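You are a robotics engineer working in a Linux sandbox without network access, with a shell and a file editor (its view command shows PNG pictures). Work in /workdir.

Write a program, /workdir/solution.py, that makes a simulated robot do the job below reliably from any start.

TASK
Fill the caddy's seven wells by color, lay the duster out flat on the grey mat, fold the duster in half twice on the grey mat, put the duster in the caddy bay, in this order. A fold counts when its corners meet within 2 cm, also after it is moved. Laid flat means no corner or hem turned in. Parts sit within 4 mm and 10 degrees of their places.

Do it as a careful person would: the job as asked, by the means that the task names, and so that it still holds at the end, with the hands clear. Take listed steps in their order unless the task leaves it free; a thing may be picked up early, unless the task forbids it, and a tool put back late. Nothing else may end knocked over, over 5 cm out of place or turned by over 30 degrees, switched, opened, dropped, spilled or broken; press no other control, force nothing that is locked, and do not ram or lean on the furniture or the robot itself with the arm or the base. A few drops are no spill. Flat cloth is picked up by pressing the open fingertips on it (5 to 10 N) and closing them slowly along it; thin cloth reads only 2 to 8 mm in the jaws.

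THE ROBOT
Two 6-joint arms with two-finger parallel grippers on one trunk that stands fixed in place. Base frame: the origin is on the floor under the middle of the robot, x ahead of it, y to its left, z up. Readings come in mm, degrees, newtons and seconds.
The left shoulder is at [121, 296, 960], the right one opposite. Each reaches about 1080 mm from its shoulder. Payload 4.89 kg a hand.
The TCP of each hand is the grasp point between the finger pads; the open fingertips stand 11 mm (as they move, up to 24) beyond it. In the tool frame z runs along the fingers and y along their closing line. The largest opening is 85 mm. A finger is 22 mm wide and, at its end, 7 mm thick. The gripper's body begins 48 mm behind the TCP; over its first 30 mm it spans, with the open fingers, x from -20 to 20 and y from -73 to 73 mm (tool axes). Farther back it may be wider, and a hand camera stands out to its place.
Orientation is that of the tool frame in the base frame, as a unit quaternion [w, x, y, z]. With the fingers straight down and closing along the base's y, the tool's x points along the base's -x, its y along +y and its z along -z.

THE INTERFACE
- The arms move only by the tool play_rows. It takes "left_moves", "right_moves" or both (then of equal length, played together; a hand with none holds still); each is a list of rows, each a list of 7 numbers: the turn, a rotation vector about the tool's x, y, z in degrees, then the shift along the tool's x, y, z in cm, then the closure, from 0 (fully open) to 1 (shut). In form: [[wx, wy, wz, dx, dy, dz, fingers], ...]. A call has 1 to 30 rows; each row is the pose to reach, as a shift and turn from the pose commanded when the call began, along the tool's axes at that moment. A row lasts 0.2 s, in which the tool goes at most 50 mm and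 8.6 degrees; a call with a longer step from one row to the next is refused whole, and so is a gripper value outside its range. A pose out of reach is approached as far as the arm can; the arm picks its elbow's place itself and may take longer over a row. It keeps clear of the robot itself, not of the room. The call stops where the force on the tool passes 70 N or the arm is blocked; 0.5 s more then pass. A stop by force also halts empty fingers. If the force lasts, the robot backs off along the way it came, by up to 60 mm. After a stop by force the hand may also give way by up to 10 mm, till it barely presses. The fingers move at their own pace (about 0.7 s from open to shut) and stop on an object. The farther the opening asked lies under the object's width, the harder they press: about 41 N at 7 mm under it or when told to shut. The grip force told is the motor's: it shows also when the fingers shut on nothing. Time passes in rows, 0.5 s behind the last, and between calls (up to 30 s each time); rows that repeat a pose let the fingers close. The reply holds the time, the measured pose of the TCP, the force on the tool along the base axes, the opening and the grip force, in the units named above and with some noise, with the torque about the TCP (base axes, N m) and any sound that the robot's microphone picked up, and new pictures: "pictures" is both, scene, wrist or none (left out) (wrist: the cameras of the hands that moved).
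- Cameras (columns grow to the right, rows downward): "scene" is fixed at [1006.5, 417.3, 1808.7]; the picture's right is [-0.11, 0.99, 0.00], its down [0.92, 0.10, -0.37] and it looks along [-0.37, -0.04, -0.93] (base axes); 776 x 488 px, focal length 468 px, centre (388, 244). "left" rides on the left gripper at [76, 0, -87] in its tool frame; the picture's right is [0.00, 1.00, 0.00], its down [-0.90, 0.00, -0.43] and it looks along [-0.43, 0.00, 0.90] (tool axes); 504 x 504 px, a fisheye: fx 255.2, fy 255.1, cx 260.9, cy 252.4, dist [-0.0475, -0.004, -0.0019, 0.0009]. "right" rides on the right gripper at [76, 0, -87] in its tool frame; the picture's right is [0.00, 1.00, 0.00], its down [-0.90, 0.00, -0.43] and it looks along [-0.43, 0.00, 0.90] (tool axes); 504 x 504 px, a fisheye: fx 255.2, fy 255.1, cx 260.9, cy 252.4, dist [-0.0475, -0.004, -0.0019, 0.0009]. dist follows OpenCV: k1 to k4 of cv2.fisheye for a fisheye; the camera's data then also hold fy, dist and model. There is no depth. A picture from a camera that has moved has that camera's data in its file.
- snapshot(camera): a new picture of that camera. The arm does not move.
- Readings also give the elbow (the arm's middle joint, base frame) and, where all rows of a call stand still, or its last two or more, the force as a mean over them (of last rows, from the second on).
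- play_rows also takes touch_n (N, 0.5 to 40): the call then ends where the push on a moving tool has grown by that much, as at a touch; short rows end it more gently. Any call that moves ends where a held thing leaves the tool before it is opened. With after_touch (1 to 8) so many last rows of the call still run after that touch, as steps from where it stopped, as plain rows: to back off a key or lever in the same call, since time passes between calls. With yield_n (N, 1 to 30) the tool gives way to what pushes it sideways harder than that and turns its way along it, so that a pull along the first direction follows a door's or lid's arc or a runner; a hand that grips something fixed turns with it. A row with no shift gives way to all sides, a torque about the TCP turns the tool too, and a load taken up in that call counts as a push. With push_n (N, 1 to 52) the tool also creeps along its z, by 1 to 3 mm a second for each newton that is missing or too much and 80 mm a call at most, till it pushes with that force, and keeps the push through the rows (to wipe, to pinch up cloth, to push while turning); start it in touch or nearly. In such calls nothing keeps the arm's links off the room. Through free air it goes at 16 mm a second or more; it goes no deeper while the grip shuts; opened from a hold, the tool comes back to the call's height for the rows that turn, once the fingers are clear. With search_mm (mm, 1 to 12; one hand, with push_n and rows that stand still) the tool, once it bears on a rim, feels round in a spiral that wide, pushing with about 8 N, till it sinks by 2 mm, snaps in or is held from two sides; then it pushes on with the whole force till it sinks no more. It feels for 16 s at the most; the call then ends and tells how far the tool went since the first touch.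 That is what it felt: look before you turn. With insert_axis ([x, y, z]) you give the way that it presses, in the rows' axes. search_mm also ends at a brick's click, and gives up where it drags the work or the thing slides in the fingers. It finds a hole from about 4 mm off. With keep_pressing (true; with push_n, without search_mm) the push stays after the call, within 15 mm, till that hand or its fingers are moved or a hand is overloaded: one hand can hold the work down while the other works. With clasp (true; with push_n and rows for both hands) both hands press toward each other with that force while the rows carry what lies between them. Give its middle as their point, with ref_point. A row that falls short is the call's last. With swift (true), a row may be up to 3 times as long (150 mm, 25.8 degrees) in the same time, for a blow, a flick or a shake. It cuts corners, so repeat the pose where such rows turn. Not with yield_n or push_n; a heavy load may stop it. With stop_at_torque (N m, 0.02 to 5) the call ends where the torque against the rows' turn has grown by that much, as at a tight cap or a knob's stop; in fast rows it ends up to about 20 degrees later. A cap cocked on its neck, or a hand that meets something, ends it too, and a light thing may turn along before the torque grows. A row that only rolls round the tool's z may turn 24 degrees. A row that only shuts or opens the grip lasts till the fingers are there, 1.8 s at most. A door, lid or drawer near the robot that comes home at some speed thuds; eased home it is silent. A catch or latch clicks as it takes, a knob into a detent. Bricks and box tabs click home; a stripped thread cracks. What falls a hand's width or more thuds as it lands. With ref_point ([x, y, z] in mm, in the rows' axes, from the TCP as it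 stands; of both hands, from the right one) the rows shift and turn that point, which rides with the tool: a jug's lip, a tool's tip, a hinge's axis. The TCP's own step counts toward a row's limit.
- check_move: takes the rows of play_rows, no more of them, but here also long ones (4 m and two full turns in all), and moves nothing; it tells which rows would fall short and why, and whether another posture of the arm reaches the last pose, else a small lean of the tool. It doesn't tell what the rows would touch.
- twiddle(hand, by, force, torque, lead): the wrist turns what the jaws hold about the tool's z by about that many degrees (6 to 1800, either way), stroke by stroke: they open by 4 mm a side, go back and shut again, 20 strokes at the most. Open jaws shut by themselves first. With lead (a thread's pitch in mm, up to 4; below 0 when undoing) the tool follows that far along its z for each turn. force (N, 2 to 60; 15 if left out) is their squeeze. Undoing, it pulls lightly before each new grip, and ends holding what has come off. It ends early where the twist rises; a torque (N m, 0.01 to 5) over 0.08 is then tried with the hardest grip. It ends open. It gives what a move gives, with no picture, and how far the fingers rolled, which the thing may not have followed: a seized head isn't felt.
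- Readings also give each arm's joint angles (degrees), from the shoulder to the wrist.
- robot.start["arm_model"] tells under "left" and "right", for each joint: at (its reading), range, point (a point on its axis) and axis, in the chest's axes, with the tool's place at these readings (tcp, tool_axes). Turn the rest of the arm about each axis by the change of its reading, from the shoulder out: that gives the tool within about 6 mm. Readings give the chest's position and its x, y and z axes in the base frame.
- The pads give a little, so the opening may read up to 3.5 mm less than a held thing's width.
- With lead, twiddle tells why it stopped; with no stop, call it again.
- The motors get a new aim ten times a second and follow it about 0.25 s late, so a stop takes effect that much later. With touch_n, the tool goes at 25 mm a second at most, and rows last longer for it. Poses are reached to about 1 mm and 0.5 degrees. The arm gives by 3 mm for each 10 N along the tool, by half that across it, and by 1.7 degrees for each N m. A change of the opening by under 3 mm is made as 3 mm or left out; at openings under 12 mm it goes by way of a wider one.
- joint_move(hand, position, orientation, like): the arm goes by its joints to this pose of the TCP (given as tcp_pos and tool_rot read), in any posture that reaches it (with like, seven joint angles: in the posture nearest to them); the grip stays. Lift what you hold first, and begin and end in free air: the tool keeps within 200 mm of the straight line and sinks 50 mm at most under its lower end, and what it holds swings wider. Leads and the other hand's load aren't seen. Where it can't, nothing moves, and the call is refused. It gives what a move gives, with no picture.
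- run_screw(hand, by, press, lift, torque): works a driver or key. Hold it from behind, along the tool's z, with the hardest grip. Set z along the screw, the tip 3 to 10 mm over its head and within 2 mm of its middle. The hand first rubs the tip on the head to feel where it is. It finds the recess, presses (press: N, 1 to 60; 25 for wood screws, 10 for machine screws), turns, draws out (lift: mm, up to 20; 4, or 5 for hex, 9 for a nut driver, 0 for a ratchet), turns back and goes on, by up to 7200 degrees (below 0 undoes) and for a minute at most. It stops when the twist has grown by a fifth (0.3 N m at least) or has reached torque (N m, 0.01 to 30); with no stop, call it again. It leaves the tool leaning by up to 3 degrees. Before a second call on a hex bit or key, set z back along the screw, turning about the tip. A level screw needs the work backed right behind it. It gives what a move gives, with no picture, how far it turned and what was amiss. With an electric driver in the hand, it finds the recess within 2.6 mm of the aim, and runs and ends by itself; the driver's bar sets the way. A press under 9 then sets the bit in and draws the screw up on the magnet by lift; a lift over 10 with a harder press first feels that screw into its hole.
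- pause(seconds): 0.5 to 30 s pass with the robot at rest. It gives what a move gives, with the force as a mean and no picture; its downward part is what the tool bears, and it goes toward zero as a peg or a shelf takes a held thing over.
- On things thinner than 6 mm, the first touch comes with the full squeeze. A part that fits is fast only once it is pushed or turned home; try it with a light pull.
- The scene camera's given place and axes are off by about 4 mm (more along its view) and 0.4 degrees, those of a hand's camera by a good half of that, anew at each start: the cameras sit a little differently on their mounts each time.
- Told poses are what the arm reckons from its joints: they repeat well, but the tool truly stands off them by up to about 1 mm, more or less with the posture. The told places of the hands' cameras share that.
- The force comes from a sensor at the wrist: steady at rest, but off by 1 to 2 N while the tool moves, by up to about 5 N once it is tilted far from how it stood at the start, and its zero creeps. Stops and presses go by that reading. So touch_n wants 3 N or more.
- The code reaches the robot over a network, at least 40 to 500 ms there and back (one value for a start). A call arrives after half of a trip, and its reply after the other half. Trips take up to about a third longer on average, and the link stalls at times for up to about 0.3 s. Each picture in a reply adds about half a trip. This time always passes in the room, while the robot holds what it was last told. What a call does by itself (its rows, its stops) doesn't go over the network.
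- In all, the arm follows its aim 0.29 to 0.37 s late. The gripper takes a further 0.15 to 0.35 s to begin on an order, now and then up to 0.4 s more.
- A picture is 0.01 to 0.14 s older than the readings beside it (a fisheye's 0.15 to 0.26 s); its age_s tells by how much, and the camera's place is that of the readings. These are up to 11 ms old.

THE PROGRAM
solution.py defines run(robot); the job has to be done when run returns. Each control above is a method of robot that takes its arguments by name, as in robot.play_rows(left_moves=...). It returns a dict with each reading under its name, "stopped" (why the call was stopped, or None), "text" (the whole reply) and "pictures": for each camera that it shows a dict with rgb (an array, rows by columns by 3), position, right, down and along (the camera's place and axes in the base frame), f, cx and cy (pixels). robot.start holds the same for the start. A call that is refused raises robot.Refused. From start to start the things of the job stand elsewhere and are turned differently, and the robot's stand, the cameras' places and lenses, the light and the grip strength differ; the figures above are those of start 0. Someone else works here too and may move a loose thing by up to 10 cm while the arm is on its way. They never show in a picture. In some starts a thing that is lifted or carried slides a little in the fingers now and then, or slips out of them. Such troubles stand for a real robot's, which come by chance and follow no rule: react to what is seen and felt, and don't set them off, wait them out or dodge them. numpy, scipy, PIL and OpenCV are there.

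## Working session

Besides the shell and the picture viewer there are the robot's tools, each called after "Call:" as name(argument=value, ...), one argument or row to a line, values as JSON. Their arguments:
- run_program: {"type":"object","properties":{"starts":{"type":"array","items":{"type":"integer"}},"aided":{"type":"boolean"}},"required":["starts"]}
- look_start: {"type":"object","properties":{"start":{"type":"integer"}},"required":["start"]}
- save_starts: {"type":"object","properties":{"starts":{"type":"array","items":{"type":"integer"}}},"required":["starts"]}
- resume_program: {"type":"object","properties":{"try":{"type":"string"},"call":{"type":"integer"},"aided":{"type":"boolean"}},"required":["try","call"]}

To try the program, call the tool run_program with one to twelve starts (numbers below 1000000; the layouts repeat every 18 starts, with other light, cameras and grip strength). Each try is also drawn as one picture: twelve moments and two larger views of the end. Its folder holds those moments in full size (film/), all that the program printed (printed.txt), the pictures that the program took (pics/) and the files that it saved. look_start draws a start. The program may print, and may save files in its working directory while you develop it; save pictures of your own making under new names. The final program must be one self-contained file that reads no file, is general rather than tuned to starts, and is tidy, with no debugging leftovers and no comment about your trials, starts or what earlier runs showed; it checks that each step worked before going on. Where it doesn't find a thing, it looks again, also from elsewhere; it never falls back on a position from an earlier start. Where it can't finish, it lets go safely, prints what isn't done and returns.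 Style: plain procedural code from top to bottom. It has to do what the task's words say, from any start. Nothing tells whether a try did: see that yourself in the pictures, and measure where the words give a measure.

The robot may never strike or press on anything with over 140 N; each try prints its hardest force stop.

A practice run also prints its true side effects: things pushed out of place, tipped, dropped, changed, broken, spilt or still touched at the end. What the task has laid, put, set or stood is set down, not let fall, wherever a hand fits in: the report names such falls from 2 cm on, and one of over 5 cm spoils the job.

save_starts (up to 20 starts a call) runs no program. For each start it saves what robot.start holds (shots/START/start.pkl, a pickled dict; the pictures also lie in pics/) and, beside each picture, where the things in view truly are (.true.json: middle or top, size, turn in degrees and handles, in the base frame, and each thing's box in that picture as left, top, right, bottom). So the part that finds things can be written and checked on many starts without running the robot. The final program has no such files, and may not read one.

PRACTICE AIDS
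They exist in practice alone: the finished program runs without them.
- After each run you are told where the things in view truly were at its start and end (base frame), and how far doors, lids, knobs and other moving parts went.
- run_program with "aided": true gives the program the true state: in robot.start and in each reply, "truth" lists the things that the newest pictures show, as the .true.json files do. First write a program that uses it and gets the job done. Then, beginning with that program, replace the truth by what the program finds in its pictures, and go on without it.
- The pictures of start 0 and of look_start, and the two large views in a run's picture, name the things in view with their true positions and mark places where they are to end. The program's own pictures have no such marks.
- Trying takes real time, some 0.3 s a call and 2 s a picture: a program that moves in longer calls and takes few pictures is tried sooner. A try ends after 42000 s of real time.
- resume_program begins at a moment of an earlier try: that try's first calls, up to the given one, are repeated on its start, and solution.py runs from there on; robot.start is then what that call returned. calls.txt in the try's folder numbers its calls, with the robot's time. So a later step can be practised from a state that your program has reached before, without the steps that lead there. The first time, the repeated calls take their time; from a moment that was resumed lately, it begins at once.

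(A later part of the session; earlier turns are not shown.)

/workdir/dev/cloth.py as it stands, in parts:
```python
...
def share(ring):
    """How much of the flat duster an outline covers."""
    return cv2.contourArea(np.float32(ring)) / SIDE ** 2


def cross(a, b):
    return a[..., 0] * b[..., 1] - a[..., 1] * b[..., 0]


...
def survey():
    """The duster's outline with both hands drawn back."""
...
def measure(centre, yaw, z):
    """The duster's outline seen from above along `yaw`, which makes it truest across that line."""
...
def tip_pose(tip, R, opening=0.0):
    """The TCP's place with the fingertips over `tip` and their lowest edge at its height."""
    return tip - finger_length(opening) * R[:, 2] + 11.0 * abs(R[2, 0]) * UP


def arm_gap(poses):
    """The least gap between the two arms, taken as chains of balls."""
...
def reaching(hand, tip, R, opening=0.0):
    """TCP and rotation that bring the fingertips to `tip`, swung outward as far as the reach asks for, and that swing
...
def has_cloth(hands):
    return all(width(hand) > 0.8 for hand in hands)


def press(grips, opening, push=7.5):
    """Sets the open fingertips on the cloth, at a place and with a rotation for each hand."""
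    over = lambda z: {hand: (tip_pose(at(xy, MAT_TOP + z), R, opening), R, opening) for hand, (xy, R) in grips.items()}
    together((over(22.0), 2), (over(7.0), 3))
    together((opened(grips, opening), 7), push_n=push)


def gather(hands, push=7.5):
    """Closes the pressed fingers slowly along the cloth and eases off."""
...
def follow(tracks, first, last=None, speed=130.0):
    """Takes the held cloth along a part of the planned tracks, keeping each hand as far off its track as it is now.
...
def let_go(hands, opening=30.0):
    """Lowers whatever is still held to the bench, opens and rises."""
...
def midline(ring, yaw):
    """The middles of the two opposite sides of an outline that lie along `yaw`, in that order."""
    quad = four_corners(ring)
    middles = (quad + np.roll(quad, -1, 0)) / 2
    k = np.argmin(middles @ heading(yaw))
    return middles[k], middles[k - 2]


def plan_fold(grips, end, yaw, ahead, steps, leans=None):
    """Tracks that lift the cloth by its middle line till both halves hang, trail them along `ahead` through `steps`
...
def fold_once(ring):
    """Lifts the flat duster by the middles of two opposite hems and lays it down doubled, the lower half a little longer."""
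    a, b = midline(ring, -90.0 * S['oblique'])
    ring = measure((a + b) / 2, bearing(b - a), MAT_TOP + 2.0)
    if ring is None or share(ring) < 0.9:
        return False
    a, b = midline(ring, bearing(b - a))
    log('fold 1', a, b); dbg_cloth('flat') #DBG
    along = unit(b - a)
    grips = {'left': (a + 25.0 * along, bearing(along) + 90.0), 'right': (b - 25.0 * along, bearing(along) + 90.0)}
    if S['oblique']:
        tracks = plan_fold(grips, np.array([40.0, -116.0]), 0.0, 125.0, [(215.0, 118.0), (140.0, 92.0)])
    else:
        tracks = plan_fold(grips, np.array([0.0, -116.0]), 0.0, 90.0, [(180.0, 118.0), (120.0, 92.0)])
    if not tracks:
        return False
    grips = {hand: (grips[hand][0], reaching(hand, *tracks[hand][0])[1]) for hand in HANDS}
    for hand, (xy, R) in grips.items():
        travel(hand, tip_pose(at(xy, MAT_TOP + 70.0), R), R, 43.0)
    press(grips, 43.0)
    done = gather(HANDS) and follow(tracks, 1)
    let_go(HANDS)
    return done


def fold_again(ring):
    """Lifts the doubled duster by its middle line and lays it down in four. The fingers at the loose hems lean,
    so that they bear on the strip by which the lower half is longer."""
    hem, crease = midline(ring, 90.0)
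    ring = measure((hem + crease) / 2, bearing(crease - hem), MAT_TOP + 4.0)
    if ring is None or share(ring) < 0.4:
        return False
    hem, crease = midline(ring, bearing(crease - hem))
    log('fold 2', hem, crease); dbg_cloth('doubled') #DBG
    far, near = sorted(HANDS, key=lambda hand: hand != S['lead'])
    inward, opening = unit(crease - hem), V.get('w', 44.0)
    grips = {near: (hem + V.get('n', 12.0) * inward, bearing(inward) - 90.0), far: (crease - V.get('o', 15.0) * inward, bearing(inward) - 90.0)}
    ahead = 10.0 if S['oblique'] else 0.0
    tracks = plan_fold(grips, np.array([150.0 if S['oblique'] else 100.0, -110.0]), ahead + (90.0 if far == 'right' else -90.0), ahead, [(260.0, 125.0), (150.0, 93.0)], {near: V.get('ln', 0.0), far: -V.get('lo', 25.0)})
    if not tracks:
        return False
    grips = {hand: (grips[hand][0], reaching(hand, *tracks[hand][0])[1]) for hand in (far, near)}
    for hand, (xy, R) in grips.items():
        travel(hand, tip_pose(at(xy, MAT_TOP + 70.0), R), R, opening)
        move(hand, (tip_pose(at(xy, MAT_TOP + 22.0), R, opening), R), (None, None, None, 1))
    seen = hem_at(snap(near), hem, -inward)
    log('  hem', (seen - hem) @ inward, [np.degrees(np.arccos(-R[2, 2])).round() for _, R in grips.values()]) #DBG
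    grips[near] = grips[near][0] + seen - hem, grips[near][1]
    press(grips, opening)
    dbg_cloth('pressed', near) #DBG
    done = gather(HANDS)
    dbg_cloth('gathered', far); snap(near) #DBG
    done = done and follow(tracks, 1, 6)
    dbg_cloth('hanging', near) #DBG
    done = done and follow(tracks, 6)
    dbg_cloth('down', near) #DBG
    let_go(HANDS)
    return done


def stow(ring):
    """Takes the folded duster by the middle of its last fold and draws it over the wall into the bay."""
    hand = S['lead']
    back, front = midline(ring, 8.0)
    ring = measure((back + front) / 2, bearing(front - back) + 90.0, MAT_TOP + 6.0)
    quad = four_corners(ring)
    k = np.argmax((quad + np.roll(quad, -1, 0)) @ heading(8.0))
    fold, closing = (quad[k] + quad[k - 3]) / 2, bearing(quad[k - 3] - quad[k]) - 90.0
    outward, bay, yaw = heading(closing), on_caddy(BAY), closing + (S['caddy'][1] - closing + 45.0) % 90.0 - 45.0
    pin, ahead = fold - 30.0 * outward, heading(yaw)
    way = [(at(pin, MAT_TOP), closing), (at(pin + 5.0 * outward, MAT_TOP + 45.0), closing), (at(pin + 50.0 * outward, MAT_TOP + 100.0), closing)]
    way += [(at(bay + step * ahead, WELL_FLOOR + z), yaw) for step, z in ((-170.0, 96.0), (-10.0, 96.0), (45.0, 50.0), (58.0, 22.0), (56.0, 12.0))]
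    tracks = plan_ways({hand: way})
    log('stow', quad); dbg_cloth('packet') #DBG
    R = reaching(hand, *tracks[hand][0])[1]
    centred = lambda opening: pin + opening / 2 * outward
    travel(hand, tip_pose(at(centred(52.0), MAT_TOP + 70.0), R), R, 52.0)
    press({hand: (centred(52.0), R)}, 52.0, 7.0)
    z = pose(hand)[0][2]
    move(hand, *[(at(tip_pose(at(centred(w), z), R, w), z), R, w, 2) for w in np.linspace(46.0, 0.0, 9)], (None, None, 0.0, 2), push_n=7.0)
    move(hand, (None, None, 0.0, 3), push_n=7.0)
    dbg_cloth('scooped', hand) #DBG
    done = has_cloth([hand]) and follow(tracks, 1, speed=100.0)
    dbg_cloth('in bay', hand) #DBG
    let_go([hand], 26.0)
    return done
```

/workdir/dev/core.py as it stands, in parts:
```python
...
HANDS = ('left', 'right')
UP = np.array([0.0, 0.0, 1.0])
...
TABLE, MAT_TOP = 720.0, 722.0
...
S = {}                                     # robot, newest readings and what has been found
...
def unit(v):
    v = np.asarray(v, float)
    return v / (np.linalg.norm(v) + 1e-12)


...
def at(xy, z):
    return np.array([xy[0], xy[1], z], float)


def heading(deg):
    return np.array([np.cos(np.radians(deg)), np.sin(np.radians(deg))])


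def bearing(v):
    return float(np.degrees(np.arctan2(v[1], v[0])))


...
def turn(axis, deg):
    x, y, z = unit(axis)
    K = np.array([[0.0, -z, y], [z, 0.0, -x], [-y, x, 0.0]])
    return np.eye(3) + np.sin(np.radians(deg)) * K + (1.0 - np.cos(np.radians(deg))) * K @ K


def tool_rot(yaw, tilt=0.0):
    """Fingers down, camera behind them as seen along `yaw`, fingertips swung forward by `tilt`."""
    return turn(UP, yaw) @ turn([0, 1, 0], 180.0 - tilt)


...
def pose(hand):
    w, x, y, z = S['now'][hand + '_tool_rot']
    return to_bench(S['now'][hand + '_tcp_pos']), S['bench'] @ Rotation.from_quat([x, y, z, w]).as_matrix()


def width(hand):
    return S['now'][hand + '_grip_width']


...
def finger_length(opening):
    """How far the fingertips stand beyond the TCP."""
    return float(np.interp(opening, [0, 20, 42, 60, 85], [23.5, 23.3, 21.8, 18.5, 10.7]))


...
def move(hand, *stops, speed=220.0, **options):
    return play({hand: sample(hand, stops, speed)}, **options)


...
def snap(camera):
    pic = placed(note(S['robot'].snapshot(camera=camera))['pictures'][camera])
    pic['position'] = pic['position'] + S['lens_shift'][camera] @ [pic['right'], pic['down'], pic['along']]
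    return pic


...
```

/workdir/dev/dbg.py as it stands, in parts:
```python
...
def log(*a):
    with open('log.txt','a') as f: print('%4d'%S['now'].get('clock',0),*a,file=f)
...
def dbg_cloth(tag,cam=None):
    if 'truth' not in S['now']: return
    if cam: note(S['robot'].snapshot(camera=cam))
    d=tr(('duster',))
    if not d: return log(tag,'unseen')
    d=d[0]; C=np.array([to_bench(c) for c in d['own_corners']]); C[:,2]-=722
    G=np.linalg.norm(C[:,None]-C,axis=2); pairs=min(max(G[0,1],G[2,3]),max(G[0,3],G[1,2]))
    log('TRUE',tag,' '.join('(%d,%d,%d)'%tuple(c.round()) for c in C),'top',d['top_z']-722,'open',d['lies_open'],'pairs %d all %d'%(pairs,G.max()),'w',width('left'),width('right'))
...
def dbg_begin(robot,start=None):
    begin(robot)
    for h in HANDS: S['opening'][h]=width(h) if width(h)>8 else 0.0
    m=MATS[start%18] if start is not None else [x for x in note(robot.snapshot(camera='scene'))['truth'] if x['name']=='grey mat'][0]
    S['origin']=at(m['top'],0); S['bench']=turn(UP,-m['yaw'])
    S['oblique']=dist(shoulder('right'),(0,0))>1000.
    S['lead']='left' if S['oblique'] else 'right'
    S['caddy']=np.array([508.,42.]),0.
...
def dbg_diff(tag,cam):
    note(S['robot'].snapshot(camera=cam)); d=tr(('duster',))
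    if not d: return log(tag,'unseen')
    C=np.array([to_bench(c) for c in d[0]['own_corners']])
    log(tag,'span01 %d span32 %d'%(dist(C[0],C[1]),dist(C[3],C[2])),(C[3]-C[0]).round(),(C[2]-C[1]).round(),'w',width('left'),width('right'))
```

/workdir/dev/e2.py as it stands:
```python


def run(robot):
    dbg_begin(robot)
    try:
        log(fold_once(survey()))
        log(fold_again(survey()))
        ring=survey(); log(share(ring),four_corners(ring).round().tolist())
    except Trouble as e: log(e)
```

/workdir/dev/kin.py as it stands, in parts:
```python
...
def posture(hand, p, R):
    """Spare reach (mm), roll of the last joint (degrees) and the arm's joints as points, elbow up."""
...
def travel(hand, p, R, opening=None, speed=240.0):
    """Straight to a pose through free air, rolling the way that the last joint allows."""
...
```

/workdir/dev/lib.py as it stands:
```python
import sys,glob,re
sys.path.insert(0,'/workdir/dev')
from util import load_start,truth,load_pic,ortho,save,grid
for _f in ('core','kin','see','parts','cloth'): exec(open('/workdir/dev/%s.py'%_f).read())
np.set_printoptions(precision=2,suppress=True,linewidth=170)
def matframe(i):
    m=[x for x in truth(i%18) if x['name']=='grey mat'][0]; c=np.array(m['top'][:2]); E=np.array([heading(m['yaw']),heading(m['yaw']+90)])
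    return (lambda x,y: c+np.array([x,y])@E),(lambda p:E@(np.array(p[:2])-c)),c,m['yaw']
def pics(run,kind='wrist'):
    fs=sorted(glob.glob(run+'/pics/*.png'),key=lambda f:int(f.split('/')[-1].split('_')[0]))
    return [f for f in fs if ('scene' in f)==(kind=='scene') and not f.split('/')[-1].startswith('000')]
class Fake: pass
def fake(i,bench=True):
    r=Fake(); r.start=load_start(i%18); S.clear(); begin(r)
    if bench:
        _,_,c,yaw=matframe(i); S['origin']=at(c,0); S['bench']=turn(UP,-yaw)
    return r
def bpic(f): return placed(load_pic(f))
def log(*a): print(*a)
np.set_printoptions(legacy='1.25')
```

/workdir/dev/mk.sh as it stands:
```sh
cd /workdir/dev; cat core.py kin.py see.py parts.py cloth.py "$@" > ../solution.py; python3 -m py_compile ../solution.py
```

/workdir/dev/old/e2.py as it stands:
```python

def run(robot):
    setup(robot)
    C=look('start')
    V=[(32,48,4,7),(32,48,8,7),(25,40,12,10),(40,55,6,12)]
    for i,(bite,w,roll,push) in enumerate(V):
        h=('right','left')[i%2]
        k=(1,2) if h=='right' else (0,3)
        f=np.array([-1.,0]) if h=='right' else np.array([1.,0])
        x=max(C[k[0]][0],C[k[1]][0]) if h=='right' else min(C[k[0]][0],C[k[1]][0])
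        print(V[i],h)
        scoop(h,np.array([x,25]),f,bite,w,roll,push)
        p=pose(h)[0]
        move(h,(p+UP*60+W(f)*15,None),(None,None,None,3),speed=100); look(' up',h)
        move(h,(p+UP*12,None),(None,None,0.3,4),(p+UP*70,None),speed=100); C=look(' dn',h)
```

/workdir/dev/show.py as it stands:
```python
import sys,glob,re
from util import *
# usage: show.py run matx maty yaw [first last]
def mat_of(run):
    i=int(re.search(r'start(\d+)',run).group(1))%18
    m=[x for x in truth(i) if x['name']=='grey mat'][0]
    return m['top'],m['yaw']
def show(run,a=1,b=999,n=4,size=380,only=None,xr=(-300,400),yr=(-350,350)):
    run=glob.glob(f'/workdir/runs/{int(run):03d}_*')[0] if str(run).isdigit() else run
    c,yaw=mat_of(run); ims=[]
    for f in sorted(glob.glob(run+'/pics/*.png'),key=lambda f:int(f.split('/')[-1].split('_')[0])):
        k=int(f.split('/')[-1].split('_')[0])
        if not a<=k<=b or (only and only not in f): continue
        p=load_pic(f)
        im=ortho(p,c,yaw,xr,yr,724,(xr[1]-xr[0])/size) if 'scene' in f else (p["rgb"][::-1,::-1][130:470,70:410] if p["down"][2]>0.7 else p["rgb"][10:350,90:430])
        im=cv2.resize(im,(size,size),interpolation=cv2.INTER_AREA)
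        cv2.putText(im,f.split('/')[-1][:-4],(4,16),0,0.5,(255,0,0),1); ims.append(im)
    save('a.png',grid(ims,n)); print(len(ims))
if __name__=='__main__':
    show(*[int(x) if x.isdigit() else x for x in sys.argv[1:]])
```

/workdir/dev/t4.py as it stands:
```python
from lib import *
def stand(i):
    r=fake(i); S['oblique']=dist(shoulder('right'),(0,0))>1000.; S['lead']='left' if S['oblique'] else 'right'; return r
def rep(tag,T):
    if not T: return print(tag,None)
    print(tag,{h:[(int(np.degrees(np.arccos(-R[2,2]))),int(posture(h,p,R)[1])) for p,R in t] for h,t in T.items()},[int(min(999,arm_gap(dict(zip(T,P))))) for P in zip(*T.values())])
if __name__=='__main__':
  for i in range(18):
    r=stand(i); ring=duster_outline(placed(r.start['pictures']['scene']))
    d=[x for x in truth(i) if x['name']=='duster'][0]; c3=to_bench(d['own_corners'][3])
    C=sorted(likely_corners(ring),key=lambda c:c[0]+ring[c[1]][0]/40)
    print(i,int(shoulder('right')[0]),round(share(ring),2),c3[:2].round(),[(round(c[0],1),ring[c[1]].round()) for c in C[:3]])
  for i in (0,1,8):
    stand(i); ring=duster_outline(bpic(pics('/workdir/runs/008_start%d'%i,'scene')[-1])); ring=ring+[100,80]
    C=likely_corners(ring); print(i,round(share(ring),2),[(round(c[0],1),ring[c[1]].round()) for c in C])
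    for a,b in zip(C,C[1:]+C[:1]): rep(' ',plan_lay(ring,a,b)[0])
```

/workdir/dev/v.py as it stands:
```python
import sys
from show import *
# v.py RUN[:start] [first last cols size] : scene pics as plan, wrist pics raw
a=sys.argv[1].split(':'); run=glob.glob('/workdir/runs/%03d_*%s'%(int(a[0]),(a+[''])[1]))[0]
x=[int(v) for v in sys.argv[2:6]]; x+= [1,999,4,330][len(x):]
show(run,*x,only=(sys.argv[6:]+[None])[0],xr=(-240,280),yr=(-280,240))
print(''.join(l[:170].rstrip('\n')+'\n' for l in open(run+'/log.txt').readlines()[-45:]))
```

Call:
resume_program(
  try="069_start9",
  call=74,
  aided=true,
)

```text
start 9: the program ran to its end; ended at 242 s after 20 calls; force stops 0; side effects: none; picture: runs/088_start9/film.png
truly, at the start (base frame, mm): paint pot middle [837.0, -380.0, 746.0], turned 84.0 degrees; paint pot middle [1025.0, -562.0, 746.0], turned 155.0 degrees; paint pot middle [904.0, -407.0, 746.0], turned 91.0 degrees; wax stick middle [984.0, -450.0, 745.0], turned -4.0 degrees; wax stick middle [886.0, -360.0, 745.0], turned -100.0 degrees; wax stick middle [1026.0, -389.0, 745.0], turned -118.0 degrees; wax stick middle [878.0, -458.0, 745.0], turned -95.0 degrees; duster middle [693.0, -421.0, 735.0], its own corners [[646.0, -349.0, 721.0], [598.0, -427.0, 720.0], [822.0, -448.0, 721.0], [801.0, -345.0, 722.0]], 34% lying open; grey mat top [798.0, -125.0, 722.0], turned -90.0 degrees; caddy bay top [686.0, -633.0, 726.0], turned -90.0 degrees; touch-up caddy middle [748.0, -633.0, 738.0], turned -90.0 degrees; work shorts middle [768.0, 230.0, 746.0], its own corners (two of the hem, then the upper outer ends) [[845.0, 202.0, 721.0], [668.0, 194.0, 721.0], [779.0, 234.0, 741.0], [789.0, 205.0, 748.0]], the middle of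 its top edge [840.0, 189.0, 744.0], 21% lying open
truly, at the end (base frame, mm): paint pot middle [837.0, -380.0, 746.0], turned 84.0 degrees; paint pot middle [1025.0, -562.0, 746.0], turned 155.0 degrees; paint pot middle [904.0, -407.0, 746.0], turned 91.0 degrees; wax stick middle [984.0, -450.0, 745.0], turned -4.0 degrees; wax stick middle [886.0, -360.0, 745.0], turned -100.0 degrees; wax stick middle [1026.0, -389.0, 745.0], turned -118.0 degrees; wax stick middle [878.0, -458.0, 745.0], turned -95.0 degrees; duster middle [782.0, -183.0, 736.0], its own corners [[839.0, -105.0, 723.0], [837.0, -167.0, 726.0], [830.0, -168.0, 723.0], [827.0, -81.0, 724.0]], 24% lying open; grey mat top [798.0, -125.0, 722.0], turned -90.0 degrees; caddy bay top [686.0, -633.0, 726.0], turned -90.0 degrees
```

```bash
cd /workdir/dev; ls ../runs | tail -2; python3 v.py 88:9 103 999 5 300 | tr '\n' '|' | sed 's/| *[0-9]* *gap/ g/g' | tr '|' '\n'
```

```text
087_start9
088_start9
10
 206 [-62.12235520247863, -86.2371312461124] [-0.99 -0.14 -0.  ] [-0.99 -0.14 -0.  ] g 90 [97, 148] g 90 [126, 166] g 90 [169, 166]
 209 TRUE stand (-151,-140,1) (139,-92,1) (140,-100,8) (-145,-141,1) top 140.0 open 0.13 pairs 10 all 293 w 1.6 2.0 g 90 [146, 196] g 86 [123, 185] g 81 [104, 162]
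 213 TRUE book 45 (-151,-72,1) (113,-32,1) (124,-42,6) (-146,-81,1) top 140.0 open 0.17 pairs 15 all 276 w 1.6 2.0 g 76 [91, 145] g 34 [67, 136] g -14 [39, 137]
 217 TRUE book 90 (-59,26,1) (-2,21,1) (24,30,6) (-70,11,1) top 140.0 open 0.14 pairs 27 all 96 w 1.6 2.0 g -14 [44, 141] g -14 [39, 145] g -14 [22, 149] g -14 [14, 151] g -14 [11, 153]
 222 TRUE down (-18,40,1) (43,39,5) (43,32,1) (-33,23,2) top 45.0 open 0.21 pairs 22 all 77 w 2.0 2.0
 241 TRUE survey (-20,41,1) (42,39,4) (43,32,1) (-44,29,2) top 41.0 open 0.24 pairs 26 all 87 w 29.6 30.0
```

View /workdir/my/a.png

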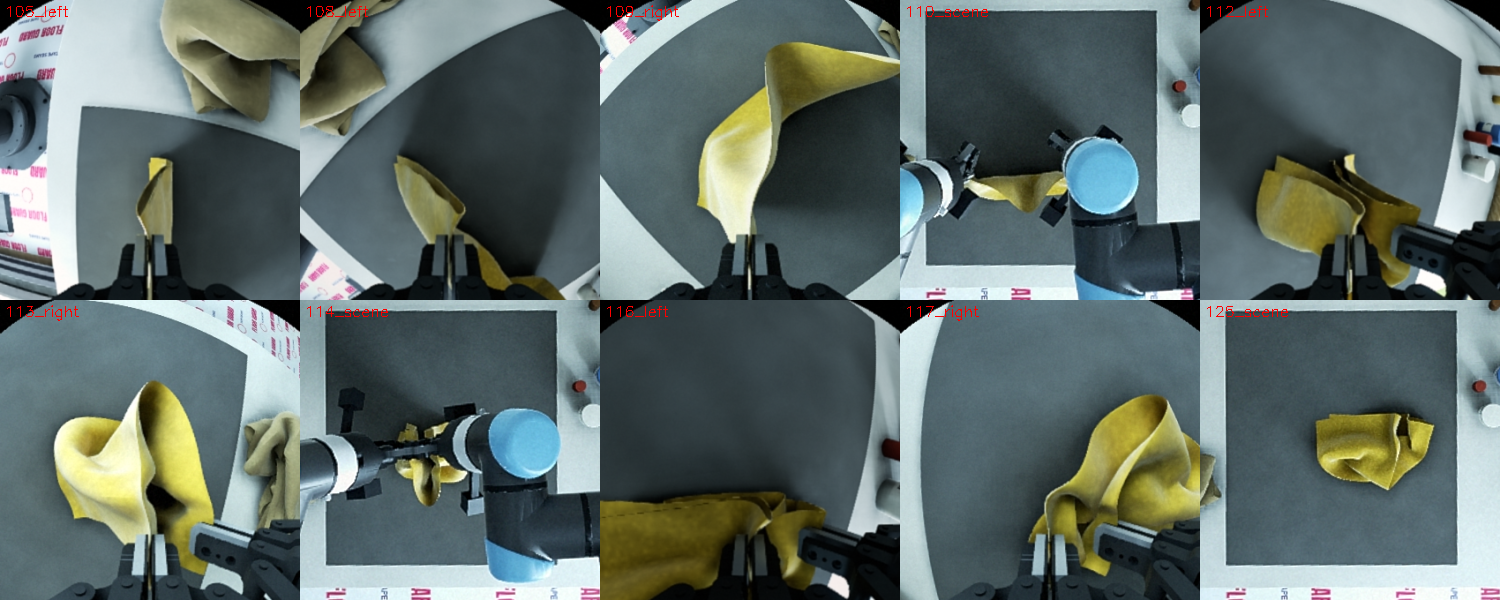

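```bash
cd /workdir; for r in 040 041 042 043 044 045 046 047 048 049 050 051 052 053; do for d in runs/${r}_*; do echo "== $d: $(tail -1 $d/log.txt 2>/dev/null | cut -c1-150)"; done; done; sed -n '/^def run/,$p' runs/046*/solution.py | head -40
```

```text
== runs/040_start3:  169 end w 30.0 30.0 (-30,-165,2) (-17,-149,1) (-43,-156,1) (-44,-156,11) top 25.0 open 0.27
== runs/041_start3:  139 50 w 0.0 69.9 (-137,-101,2) (132,-87,4) (151,-94,8) (-145,-103,3) top 29.0 open 0.47
== runs/042_start3:  143 N up w 69.9 10.1 (-125,-122,2) (109,-121,5) (120,-126,7) (-119,-129,3) top 49.0 open 0.46
== runs/043_start3:  179 end w 30.0 29.6 (-67,-112,1) (-17,-124,1) (-23,-30,1) (-107,-7,4) top 36.0 open 0.3
== runs/044_start3:  208 end w 85.1 29.6 (18,-150,1) (46,-128,1) (17,-90,4) (-36,-102,8) top 37.0 open 0.24
== runs/045_start3:  183 end w 30.4 30.0 (-43,-148,3) (7,-151,1) (-37,-150,1) (-42,-148,2) top 32.0 open 0.26
== runs/046_start3:  144 up w 85.1 2.9 (-92,-132,1) (108,-61,162) (109,-62,153) (-94,-127,1) top 162.0 open 0.34
== runs/047_start3:  153 105 w 80.8 2.9 (-65,-139,4) (60,-133,12) (73,-140,10) (-62,-143,5) top 111.0 open 0.36
== runs/048_start3:  215 end w 30.4 29.6 (-48,-112,1) (4,-80,2) (-34,-91,1) (-46,-116,1) top 54.0 open 0.22
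== runs/049_start3:  181 end w 30.4 30.0 (-48,-140,1) (-34,-126,0) (-49,-131,1) (-46,-148,2) top 22.0 open 0.27
== runs/050_start3:  164 end w 29.6 30.4 (-53,-152,2) (-45,-128,17) (116,-131,10) (-126,-122,7) top 40.0 open 0.3
== runs/051_start3:  160 end w 85.1 40.1 (-117,-134,1) (-76,-128,37) (-87,-119,35) (-119,-127,1) top 45.0 open 0.22
== runs/052_start3:  228 end w 50.4 84.7 (-47,-140,11) (-31,-126,0) (-39,-130,2) (-44,-142,11) top 46.0 open 0.18
== runs/053_start3:  229 end w 50.4 84.7 (-39,-130,6) (-30,-124,0) (-40,-121,1) (-34,-125,1) top 18.0 open 0.27
def run(robot):
    setup(robot)
    h='right'; g='left'
    C=corners('start'); c=(C[1]+C[2])/2+[2,0]; d=heading(136.)
    watch(g,c,30.)
    R=tool_rot(136.,0.); P=tip_pose(at(c+d*25,722),R,82.)
    travel(h,P+60*UP,R,82.); move(h,(P+20*UP,),(P+5*UP,None,None,3)); move(h,(None,None,None,6),push_n=4.); snap(h)
    log(pose(h)[0]-P)
    for w in (60,40,20,0):
        move(h,(None,None,w,4),(None,None,None,2),push_n=4.); corners(w,h)
    p=pose(h)[0]; move(h,(p+at(d*10,50),R,None,4),(None,None,None,2)); corners('up',h); snap(g)
    move(h,(p+at(d*50,130),R,None,4),(None,None,None,2)); corners('up',g)
```

```bash
cd /workdir; for r in 047 048 049; do echo == $r; sed -n '/^def run/,$p' runs/${r}_*/solution.py | cut -c1-200; cut -c1-110 runs/${r}_*/log.txt; done
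```

```text
== 047
def run(robot):
    setup(robot)
    f=heading(91.); N=np.array([0.9,-117.]); O=np.array([-2.6,34.5]); h='right'; g='left'
    R=tool_rot(bearing(f),30.)
    Ro=tool_rot(bearing(f)+180,0.)
    travel(h,tip_pose(at(N,722+25),R,56),R,56.)
    P=tip_pose(at(O-f*40,722),Ro,80)
    travel(g,P+50*UP,Ro,80.); move(g,(P+20*UP,),(P+6*UP,None,None,3)); move(g,(None,None,None,6),push_n=5.)
    move(g,(pose(g)[0]+at(f*13,0),None,None,5),(None,None,None,2),push_n=5.)
    corners('slid',h); N=hem_at(snap(h),N,-f); log(N)
    Pn=tip_pose(at(N+f*(6+9.5),722),R,56.)
    move(h,(Pn+15*UP,R,56.),(Pn+6*UP,R,56.,3)); move(h,(None,None,None,6),push_n=8.)
    move(g,(P+at(-f*10,70),))
    corners('back',h)
    shut(h,10); corners('N shut',h)
    p=pose(h)[0]
    for z in (20,60,85,105):
        move(h,(p+at(f*(135-np.sqrt(135**2-z*z))*0.5,z),R,None,3),(None,None,None,2)); corners(z,h); snap(g)
 128 slid w 79.6 56.0 (-144,-106,2) (142,-97,4) (152,-105,5) (-146,-111,2) top 38.0 open 0.49
 128 [   0.88 -116.  ]
 134 SHORT stopped in row 2 (left hand): the held thing left the tool; the comman []
 134 back w 80.8 56.4 (-144,-106,2) (141,-97,3) (152,-105,5) (-146,-111,2) top 15.0 open 0.5
 145 N shut w 80.8 2.9 (-116,-128,1) (111,-123,3) (117,-132,5) (-115,-133,1) top 27.0 open 0.46
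 147 20 w 80.8 2.9 (-115,-129,2) (110,-123,5) (117,-132,8) (-113,-134,1) top 42.0 open 0.45
 149 60 w 80.8 2.9 (-91,-138,1) (85,-132,6) (96,-139,8) (-88,-142,1) top 87.0 open 0.41
 151 85 w 80.8 2.9 (-65,-139,4) (60,-133,12) (74,-140,10) (-62,-143,5) top 112.0 open 0.36
 153 SHORT  ['d out of reach, approached as far as the arm can: row 1 (row 1: the arm would meet the other arm
 153 105 w 80.8 2.9 (-65,-139,4) (60,-133,12) (73,-140,10) (-62,-143,5) top 111.0 open 0.36
== 048
def run(robot):
    setup(robot)
    f=heading(91.); O=np.array([-2.6,34.5]); h='right'; g='left'
    Ro=tool_rot(bearing(f)+180,0.)
    O=hem_at(look(g),O,f,735.); log(O,pose(h)[0])
    P=tip_pose(at(O-f*16,722),Ro,50.)
    move(g,(P+60*UP,Ro,50.),(P+6*UP,None,None,6)); snap(g)
    move(g,(None,None,0.,8),(None,None,None,4)); corners('O shut',g)
    move(g,(at(pose(g)[0],P[2]+85),)); corners('85',h)
    carry2([(-30,-5,20)])
    carry2([(-70,-10,60)]); corners('165',h); snap(g)
    carry2([(30,0,-40),(170,0,-150)]); corners('down',h)
    release(HANDS)
    for h in HANDS[::-1]: park(h)
    corners('end')
 153 [-2.65 37.5 ] [ -0.3 -91.8 834.4]
 155 SHORT  ['d out of reach, approached as far as the arm can: row 7 (row 7: the arm would meet the other arm
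 193 O shut w 2.5 2.9 (-67,-137,6) (64,-132,16) (77,-137,11) (-66,-141,6) top 111.0 open 0.3
 195 85 w 2.5 2.9 (-65,-88,1) (69,-66,0) (38,-100,6) (-64,-91,5) top 137.0 open 0.17
 198 165 w 2.5 2.9 (-137,-80,62) (-65,-77,63) (-91,-97,52) (-129,-93,55) top 217.0 open 0.11
 201 down w 2.5 2.9 (-46,-111,1) (4,-80,2) (-33,-91,1) (-46,-117,1) top 66.0 open 0.2
 215 end w 30.4 29.6 (-48,-112,1) (4,-80,2) (-34,-91,1) (-46,-116,1) top 54.0 open 0.22
== 049
def run(robot):
    setup(robot)
    f=heading(91.); N=np.array([0.9,-117.]); O=np.array([-2.6,34.5]); h='right'; g='left'
    R=tool_rot(bearing(f),30.)
    Ro=tool_rot(bearing(f)+180,0.)
    if width(h)<10:
        O=hem_at(look(g),O,f,730.); log(O)
        move(h,(pose(h)[0]-15*UP,))
        pinch({g:(O-f*12,Ro)},28.,8.)
        move(g,(pose(g)[0]+at(f*4,5),))
    else:
        travel(h,tip_pose(at(N,722+25),R,56),R,56.)
        pinch({g:(O-f*12+[2,0],Ro)},28.,8.); corners('O',h)
        move(g,(pose(g)[0]+at(f*8,5),None,None,3),(None,None,None,2))
        corners('slid',h); N=hem_at(snap(h),N,-f); log(N)
        Pn=tip_pose(at(N+f*(6+9.5),722),R,56.)
        move(h,(Pn+15*UP,R,56.),(Pn+6*UP,R,56.,3)); move(h,(None,None,None,6),push_n=8.)
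        shut(h,10); move(h,(pose(h)[0]+5*UP,))
    corners('pinched',h)
    finish2(h,g)
 148 [-2.63 36.5 ]
 158   pinch [(1.7, 7.4, 8.0)]
 159 pinched w 8.0 2.9 (-116,-126,2) (111,-117,4) (117,-128,6) (-113,-133,3) top 29.0 open 0.43
 161 50 w 1.5 2.9 (-102,-122,3) (100,-112,4) (107,-122,8) (-100,-129,5) top 71.0 open 0.39
 164 165 w 1.5 2.9 (-108,-130,44) (-70,-130,53) (-79,-133,46) (-113,-139,45) top 187.0 open 0.12
 167 down w 1.5 2.9 (-47,-140,2) (-34,-126,0) (-48,-131,1) (-46,-148,3) top 37.0 open 0.24
 181 end w 30.4 30.0 (-48,-140,1) (-34,-126,0) (-49,-131,1) (-46,-148,2) top 22.0 open 0.27
```

```bash
cd /workdir; cp dev/cloth.py dev/old_cloth_2.txt; python3 - <<'EOF'
s=open('dev/cloth.py').read()
a=s.index("    if S['oblique']:\n        tracks = plan_fold(grips, np.array([40.0, -116.0])")
b=s.index("    if not tracks:\n        return False\n    grips = {hand: (grips[hand][0], reaching(hand, *tracks[hand][0])[1]) for hand in HANDS}")
s=s[:a]+"    tracks = plan_fold(grips, np.array([40.0 * S['oblique'], -228.0]), 0.0, -90.0, [(230.0, 122.0), (130.0, 92.0)])\n"+s[b:]
a=s.index("def fold_again(ring):"); b=s.index("def stow(ring):")
s=s[:a]+'''def fold_again(ring):
    """Pinches the doubled duster at the middle of its crease, where the smooth bench lets both layers slide, and raises
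    them into an arch; the other hand takes that at the loose hems. Both then hang it and lay it down in four."""
    crease, hem = midline(ring, 90.0)
    ring = measure((hem + crease) / 2, bearing(hem - crease), MAT_TOP + 4.0)
    if ring is None or share(ring) < 0.4:
        return False
    crease, hem = midline(ring, bearing(hem - crease))
    log('fold 2', crease, hem); dbg_cloth('doubled') #DBG
    far, near = sorted(HANDS, key=lambda hand: hand != S['lead'])
    along, opening = unit(hem - crease), V.get('w', 48.0)
    grips = {near: (crease + V.get('o', 20.0) * along, bearing(along) - 90.0), far: (crease + V.get('n', 124.0) * along, bearing(along) - 90.0)}
    for lean in (6.0, 12.0, 18.0, 24.0):
        tracks = plan_fold(grips, np.array([130.0, -110.0]), 90.0 if far == 'right' else -90.0, 0.0, [(260.0, 125.0), (150.0, 93.0)], {near: 18.0, far: -lean})
        if tracks:
            break
    else:
        return False
    grips = {hand: (grips[hand][0], reaching(hand, *tracks[hand][0])[1]) for hand in (far, near)}
    log('  leans', [np.degrees(np.arccos(-R[2, 2])).round() for _, R in grips.values()]) #DBG
    over = lambda hand, z, w=0.0: (tip_pose(at(grips[hand][0], MAT_TOP + z), grips[hand][1], w), grips[hand][1], w)
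    travel(far, *over(far, 80.0, 75.0))
    travel(near, *over(near, 70.0, opening))
    press({near: grips[near]}, opening)
    dbg_diff('pressed', near) #DBG
    done = gather([near])
    dbg_diff('gathered', far) #DBG
    if done:
        move(near, over(near, V.get('h', 50.0)), over(near, 16.0), speed=80.0)
        dbg_diff('arched', far) #DBG
        move(far, over(far, 9.0, 75.0), *[over(far, 9.0, w) for w in (55.0, 35.0, 15.0, 0.0)], (None, None, None, 1), speed=80.0)
        dbg_diff('taken', far) #DBG
        done = has_cloth(HANDS) and follow(tracks, 1, 6)
    dbg_cloth('hanging', near); snap(far) #DBG
    done = done and follow(tracks, 6, 8)
    dbg_cloth('trailing', far) #DBG
    done = done and follow(tracks, 8)
    dbg_cloth('down', far) #DBG
    let_go(HANDS)
    return done


'''+s[b:]
open('dev/cloth.py','w').write(s)
EOF
cat > dev/t8.py <<'EOF'
from t4 import *
V={}
def rep(T):
    if not T: return print(None)
    P={h:[reaching(h,*s) for s in t] for h,t in T.items()}
    for h in P: print('  ',h,[(s,int(posture(h,p,R)[1])) for p,R,s in P[h]])
    print('   gap',[int(arm_gap({'left':x[:2],'right':y[:2]})) for x,y in zip(P['left'],P['right'])])
for i in (5,9,1):
    stand(i); print(i)
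    g={'left':(np.array([-2.,85]),8.),'right':(np.array([31.,-161]),8.)} if i==5 else {'left':(np.array([-124.,-50]),90.),'right':(np.array([124.,-50]),90.)}
    rep(plan_fold(g, np.array([40.0 * S['oblique'], -228.0]), 0.0, -90.0, [(230.0, 122.0), (130.0, 92.0)]))
    crease=np.array([40.*S['oblique'],-245.]); along=heading(90)
    far, near = sorted(HANDS, key=lambda hand: hand != S['lead'])
    grips = {near: (crease + 20 * along, 0.), far: (crease + 124 * along, 0.)}
    for lean in (6.,12.,18.,24.):
        T=plan_fold(grips, np.array([130.0, -110.0]), 90.0 if far == 'right' else -90.0, 0.0, [(260.0, 125.0), (150.0, 93.0)], {near: 18.0, far: -lean})
        if T: break
    print(lean); rep(T)
EOF
cd dev; python3 t8.py
```

```text
5
  plan 0.0 0.0
   left [(0, 22), (0, 21), (0, 39), (0, 57), (0, 76), (0, 97), (0, 97), (0, 99), (0, 102), (0, 103)]
   right [(6, -1), (6, -1), (12, 22), (18, 45), (30, 67), (45, 88), (42, 88), (15, 89), (0, 88), (0, 88)]
   gap [86, 86, 120, 127, 133, 128, 125, 101, 93, 93]
24.0
None
9
  plan 0.0 0.0
   left [(0, -68), (0, -68), (0, -68), (0, -68), (0, -69), (0, -69), (0, -69), (0, -66), (0, -62), (0, -62)]
   right [(0, 86), (0, 86), (0, 86), (0, 87), (0, 87), (0, 87), (0, 87), (0, 86), (0, 86), (0, 85)]
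   gap [148, 148, 148, 148, 148, 148, 148, 148, 148, 148]
  plan 0.0 0.0
12.0
   left [(0, 39), (0, 39), (0, 36), (0, 32), (0, 29), (0, 26), (0, 26), (0, 34), (0, 42), (0, 43)]
   right [(0, -12), (0, -12), (0, -15), (0, -17), (0, -19), (0, -20), (0, -20), (0, -13), (0, -3), (0, -2)]
   gap [13, 13, 13, 13, 13, 13, 13, 13, 13, 13]
1
  plan 0.0 0.0
   left [(0, -78), (0, -78), (0, -79), (0, -79), (0, -79), (0, -79), (0, -79), (0, -78), (0, -75), (0, -75)]
   right [(0, 75), (0, 75), (0, 75), (0, 75), (0, 75), (0, 76), (0, 76), (0, 74), (0, 71), (0, 70)]
   gap [148, 148, 148, 148, 148, 148, 148, 148, 148, 148]
  plan 0.0 -5.0
6.0
   left [(0, 28), (0, 28), (0, 22), (0, 17), (0, 12), (0, 6), (0, 7), (0, 17), (0, 27), (0, 29)]
   right [(0, 155), (0, 155), (0, 152), (0, 150), (3, 147), (9, 145), (6, 145), (0, 151), (0, 160), (0, 161)]
   gap [30, 30, 33, 36, 33, 29, 31, 34, 25, 23]
```

```bash
cd /workdir; sh dev/mk.sh dbg.py e2.py
```

```text
(no output)
```

Call:
resume_program(
  try="066_start9",
  call=61,
  aided=true,
)

```text
start 9: the program ran to its end; ended at 302 s after 48 calls; force stops 0; side effects: none; picture: runs/089_start9/film.png
truly, at the start (base frame, mm): paint pot middle [837.0, -380.0, 746.0], turned 84.0 degrees; paint pot middle [1025.0, -562.0, 746.0], turned 155.0 degrees; paint pot middle [904.0, -407.0, 746.0], turned 91.0 degrees; wax stick middle [984.0, -450.0, 745.0], turned -4.0 degrees; wax stick middle [886.0, -360.0, 745.0], turned -100.0 degrees; wax stick middle [1026.0, -389.0, 745.0], turned -118.0 degrees; wax stick middle [878.0, -458.0, 745.0], turned -95.0 degrees; duster middle [693.0, -421.0, 735.0], its own corners [[646.0, -349.0, 721.0], [598.0, -427.0, 720.0], [822.0, -448.0, 721.0], [801.0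, -345.0, 722.0]], 34% lying open; grey mat top [798.0, -125.0, 722.0], turned -90.0 degrees; caddy bay top [686.0, -633.0, 726.0], turned -90.0 degrees; touch-up caddy middle [748.0, -633.0, 738.0], turned -90.0 degrees; work shorts middle [768.0, 230.0, 746.0], its own corners (two of the hem, then the upper outer ends) [[845.0, 202.0, 721.0], [668.0, 194.0, 721.0], [779.0, 234.0, 741.0], [789.0, 205.0, 748.0]], the middle of its top edge [840.0, 189.0, 744.0], 21% lying open
truly, at the end (base frame, mm): paint pot middle [837.0, -380.0, 746.0], turned 84.0 degrees; paint pot middle [1025.0, -562.0, 746.0], turned 155.0 degrees; paint pot middle [904.0, -407.0, 746.0], turned 91.0 degrees; wax stick middle [984.0, -450.0, 745.0], turned -4.0 degrees; wax stick middle [886.0, -360.0, 745.0], turned -100.0 degrees; wax stick middle [1026.0, -389.0, 745.0], turned -118.0 degrees; wax stick middle [878.0, -458.0, 745.0], turned -95.0 degrees; duster middle [653.0, -177.0, 730.0], its own corners [[767.0, -137.0, 732.0], [749.0, -138.0, 723.0], [593.0, -64.0, 723.0], [610.0, -71.0, 733.0]], 34% lying open; grey mat top [798.0, -125.0, 722.0], turned -90.0 degrees; caddy bay top [686.0, -633.0, 726.0], turned -90.0 degrees
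```

```bash
cd /workdir/dev; python3 v.py 89:9 108 999 6 260 | tail -22
```

```text
 179 fold 1 [-140.78  -54.58] [154.87 -58.75]
 179 TRUE flat (-144,89,13) (146,89,10) (151,-203,6) (-140,-203,5) top 13.0 open 0.99 pairs 291 all 415 w 60.0 0.0
 179   plan 0.0 0.0
 199   gathered [(7.4, 2.0), (7.9, 2.0)] 
 213 True
 221 TRUE survey (-152,-98,11) (139,-102,15) (146,-100,1) (-145,-98,1) top 15.0 open 0.51 pairs 15 all 298 w 29.6 30.0
 235 fold 2 [  -3.63 -240.69] [ -1.96 -93.33]
 235 TRUE doubled (-152,-98,11) (139,-102,15) (146,-100,1) (-145,-98,1) top 15.0 open 0.51 pairs 15 all 298 w 29.6 0.0
 235   plan 0.0 0.0
 235   leans [12.0, 18.0]
 249 pressed span01 291 span32 291 [  7.  -0. -10.] [  7.   2. -13.] w 48.8 74.8
 259   gathered [(6.5, 1.6)] 
 261 gathered span01 277 span32 290 [ 0.  6. -9.] [ 13.   2. -13.] w 1.6 74.8
 264 arched span01 246 span32 284 [-8.  6. -9.] [ 29.   1. -11.] w 1.6 74.8
 272 taken span01 232 span32 284 [-21.  -9.  -6.] [ 31.  -1. -11.] w 1.6 2.4
 276 TRUE hanging (-143,-51,38) (-121,-60,46) (-48,-188,1) (-99,-171,1) top 186.0 open 0.15 pairs 53 all 170 w 1.6 2.4
 279 TRUE trailing (-91,-37,5) (-83,-58,1) (-47,-187,1) (-99,-171,1) top 115.0 open 0.22 pairs 54 all 156 w 1.6 2.4
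 282 TRUE down (13,-32,11) (13,-49,1) (-60,-205,1) (-53,-188,11) top 34.0 open 0.31 pairs 20 all 188 w 2.0 2.4
 293 True
 301 TRUE survey (12,-31,10) (13,-49,1) (-61,-205,1) (-54,-188,11) top 31.0 open 0.34 pairs 20 all 188 w 29.6 30.4
 301 0.3266538725569311 [[144.0, -179.0], [163.0, -49.0], [35.0, -30.0], [-88.0, -265.0]]
```

View /workdir/my/a.png

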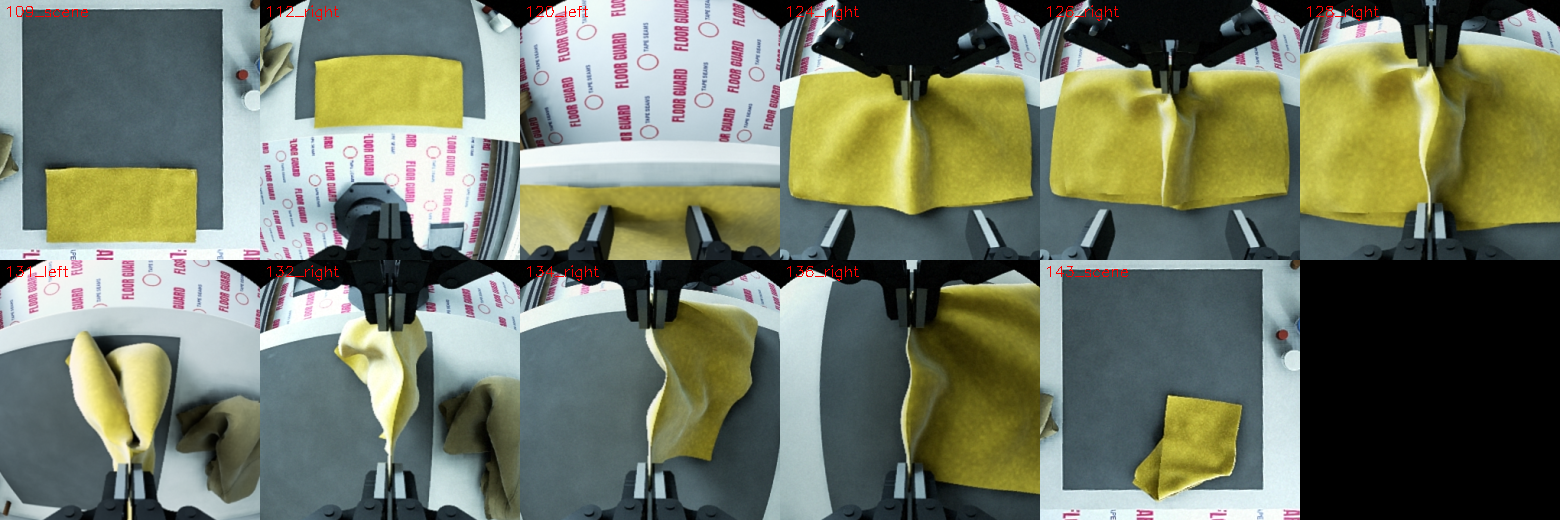

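```bash
cd /workdir; grep -n "22[01]\.[0-9] s" runs/089_start9/calls.txt; cat > dev/e5.py <<'EOF'


def scoop(hand,pin,outward,R,W=52.,push=7.):
    centred = lambda opening: pin + opening / 2 * outward
    travel(hand, tip_pose(at(centred(W), MAT_TOP + 70.0), R), R, W)
    press({hand: (centred(W), R)}, W, push)
    z = pose(hand)[0][2]
    move(hand, *[(at(tip_pose(at(centred(w), z), R, w), z), R, w, 2) for w in np.linspace(W-6, 0.0, 9)], (None, None, 0.0, 2), push_n=push)
    if width(hand)>12: move(hand, (None, None, 0.0, 3), push_n=push)


def run(robot):
    dbg_begin(robot,9)
    ring=survey()
    crease, hem = midline(ring, 90.0)
    o, n = 'left','right'
    along = unit(hem-crease)
    Q=tool_rot(bearing(along)+180,20.)
    travel(n, tip_pose(at(hem+20*along,MAT_TOP+90),Q),Q,85.)
    R=min([tool_rot(bearing(along)+s) for s in (90,-90)],key=lambda R:abs(posture(o,at(crease,750),R)[1]))
    pin=crease+27*along
    scoop(o,pin,-along,R); dbg_diff('scooped',n)
    ax=np.cross(at(along,0),UP)
    for h,t,s in ((25,25,0),(50,50,8),(75,60,15)):
        P=turn(ax,t)@R
        move(o,(at(pin+s*along,MAT_TOP+h)-finger_length(0)*P[:,2],P),(None,None,None,1),speed=80.)
        log(pose(o)[1][:,2]); dbg_diff('up %d'%h,n)
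    snap('scene')
EOF
sh dev/mk.sh dbg.py e5.py
```

```text
79:79 221.2 s play_rows
80:80 221.5 s snapshot
```

Call:
resume_program(
  try="089_start9",
  call=80,
  aided=true,
)

```text
start 9: the program ran to its end; ended at 251 s after 14 calls; force stops 0; side effects: none; picture: runs/090_start9/film.png
truly, at the start (base frame, mm): paint pot middle [837.0, -380.0, 746.0], turned 84.0 degrees; paint pot middle [1025.0, -562.0, 746.0], turned 155.0 degrees; paint pot middle [904.0, -407.0, 746.0], turned 91.0 degrees; wax stick middle [984.0, -450.0, 745.0], turned -4.0 degrees; wax stick middle [886.0, -360.0, 745.0], turned -100.0 degrees; wax stick middle [1026.0, -389.0, 745.0], turned -118.0 degrees; wax stick middle [878.0, -458.0, 745.0], turned -95.0 degrees; duster middle [693.0, -421.0, 735.0], its own corners [[646.0, -349.0, 721.0], [598.0, -427.0, 720.0], [822.0, -448.0, 721.0], [801.0, -345.0, 722.0]], 34% lying open; grey mat top [798.0, -125.0, 722.0], turned -90.0 degrees; caddy bay top [686.0, -633.0, 726.0], turned -90.0 degrees; touch-up caddy middle [748.0, -633.0, 738.0], turned -90.0 degrees; work shorts middle [768.0, 230.0, 746.0], its own corners (two of the hem, then the upper outer ends) [[845.0, 202.0, 721.0], [668.0, 194.0, 721.0], [779.0, 234.0, 741.0], [789.0, 205.0, 748.0]], the middle of its top edge [840.0, 189.0, 744.0], 21% lying open
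truly, at the end (base frame, mm): paint pot middle [837.0, -380.0, 746.0], turned 84.0 degrees; paint pot middle [1025.0, -562.0, 746.0], turned 155.0 degrees; paint pot middle [904.0, -407.0, 746.0], turned 91.0 degrees; wax stick middle [984.0, -450.0, 745.0], turned -4.0 degrees; wax stick middle [886.0, -360.0, 745.0], turned -100.0 degrees; wax stick middle [1026.0, -389.0, 745.0], turned -118.0 degrees; wax stick middle [878.0, -458.0, 745.0], turned -95.0 degrees; duster middle [629.0, -123.0, 723.0], its own corners [[697.0, 24.0, 733.0], [693.0, -260.0, 736.0], [698.0, -271.0, 723.0], [700.0, 20.0, 723.0]], 53% lying open; grey mat top [798.0, -125.0, 722.0], turned -90.0 degrees; caddy bay top [686.0, -633.0, 726.0], turned -90.0 degrees; work shorts middle [768.0, 230.0, 746.0], its own corners (two of the hem, then the upper outer ends) [[845.0, 202.0, 721.0], [668.0, 194.0, 721.0], [779.0, 234.0, 741.0], [789.0, 205.0, 748.0]], the middle of its top edge [840.0, 189.0, 744.0], 21% lying open
```

```bash
cd /workdir/dev; python3 v.py 90:9 114 999 5 300 | tail -22
```

```text
5
 221 TRUE survey (-152,-98,11) (139,-102,15) (146,-100,1) (-145,-98,1) top 15.0 open 0.51 pairs 15 all 298 w 29.6 30.0
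 243 scooped span01 284 span32 291 [  4.   3. -10.] [ 11.   5. -13.] w 0.0 84.8
 246 [-0.    0.42 -0.91]
 246 up 25 span01 284 span32 291 [  4.   3. -10.] [ 11.   5. -13.] w 0.0 84.8
 248 [ 0.    0.76 -0.65]
 248 up 50 span01 284 span32 291 [  4.   3. -10.] [ 11.   5. -13.] w 0.0 84.8
 250 [-0.    0.87 -0.5 ]
 250 up 75 span01 284 span32 291 [  4.   3. -10.] [ 11.   5. -13.] w 0.0 84.8
```

View /workdir/my/a.png

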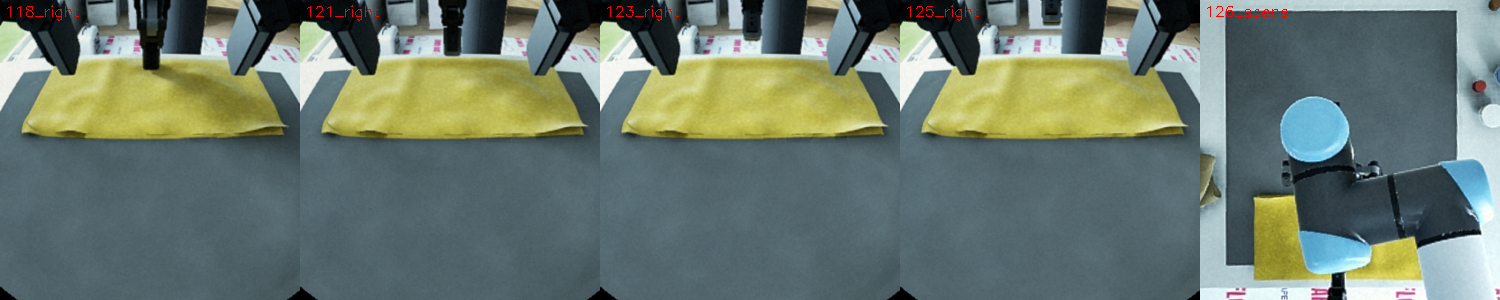

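```bash
cd /workdir; sed -n 79,82p runs/076_start9/calls.txt; grep -m2 "survey" runs/076_start9/log.txt; python3 - <<'EOF'
s=open('dev/e5.py').read()
s=s.replace("    scoop(o,pin,-along,R); dbg_diff('scooped',n)\n    ax=np.cross(at(along,0),UP)\n","    ax=np.cross(at(along,0),UP)\n    scoop(o,pin,-along,turn(ax,3.)@R,44.); dbg_diff('scooped',n)\n")
open('dev/e5.py','w').write(s)
EOF
sh dev/mk.sh dbg.py e5.py
```

```text
79 226.6 s play_rows
80 226.9 s snapshot
81 230.2 s play_rows
82 231.3 s play_rows
 169 TRUE survey (-144,89,13) (146,89,10) (151,-203,6) (-140,-203,5) top 13.0 open 0.99 pairs 291 all 415 w 60.0 59.6
 226 TRUE survey (-154,-28,7) (134,-71,14) (141,-70,1) (-151,-37,1) top 15.0 open 0.51 pairs 14 all 298 w 30.0 30.0
```

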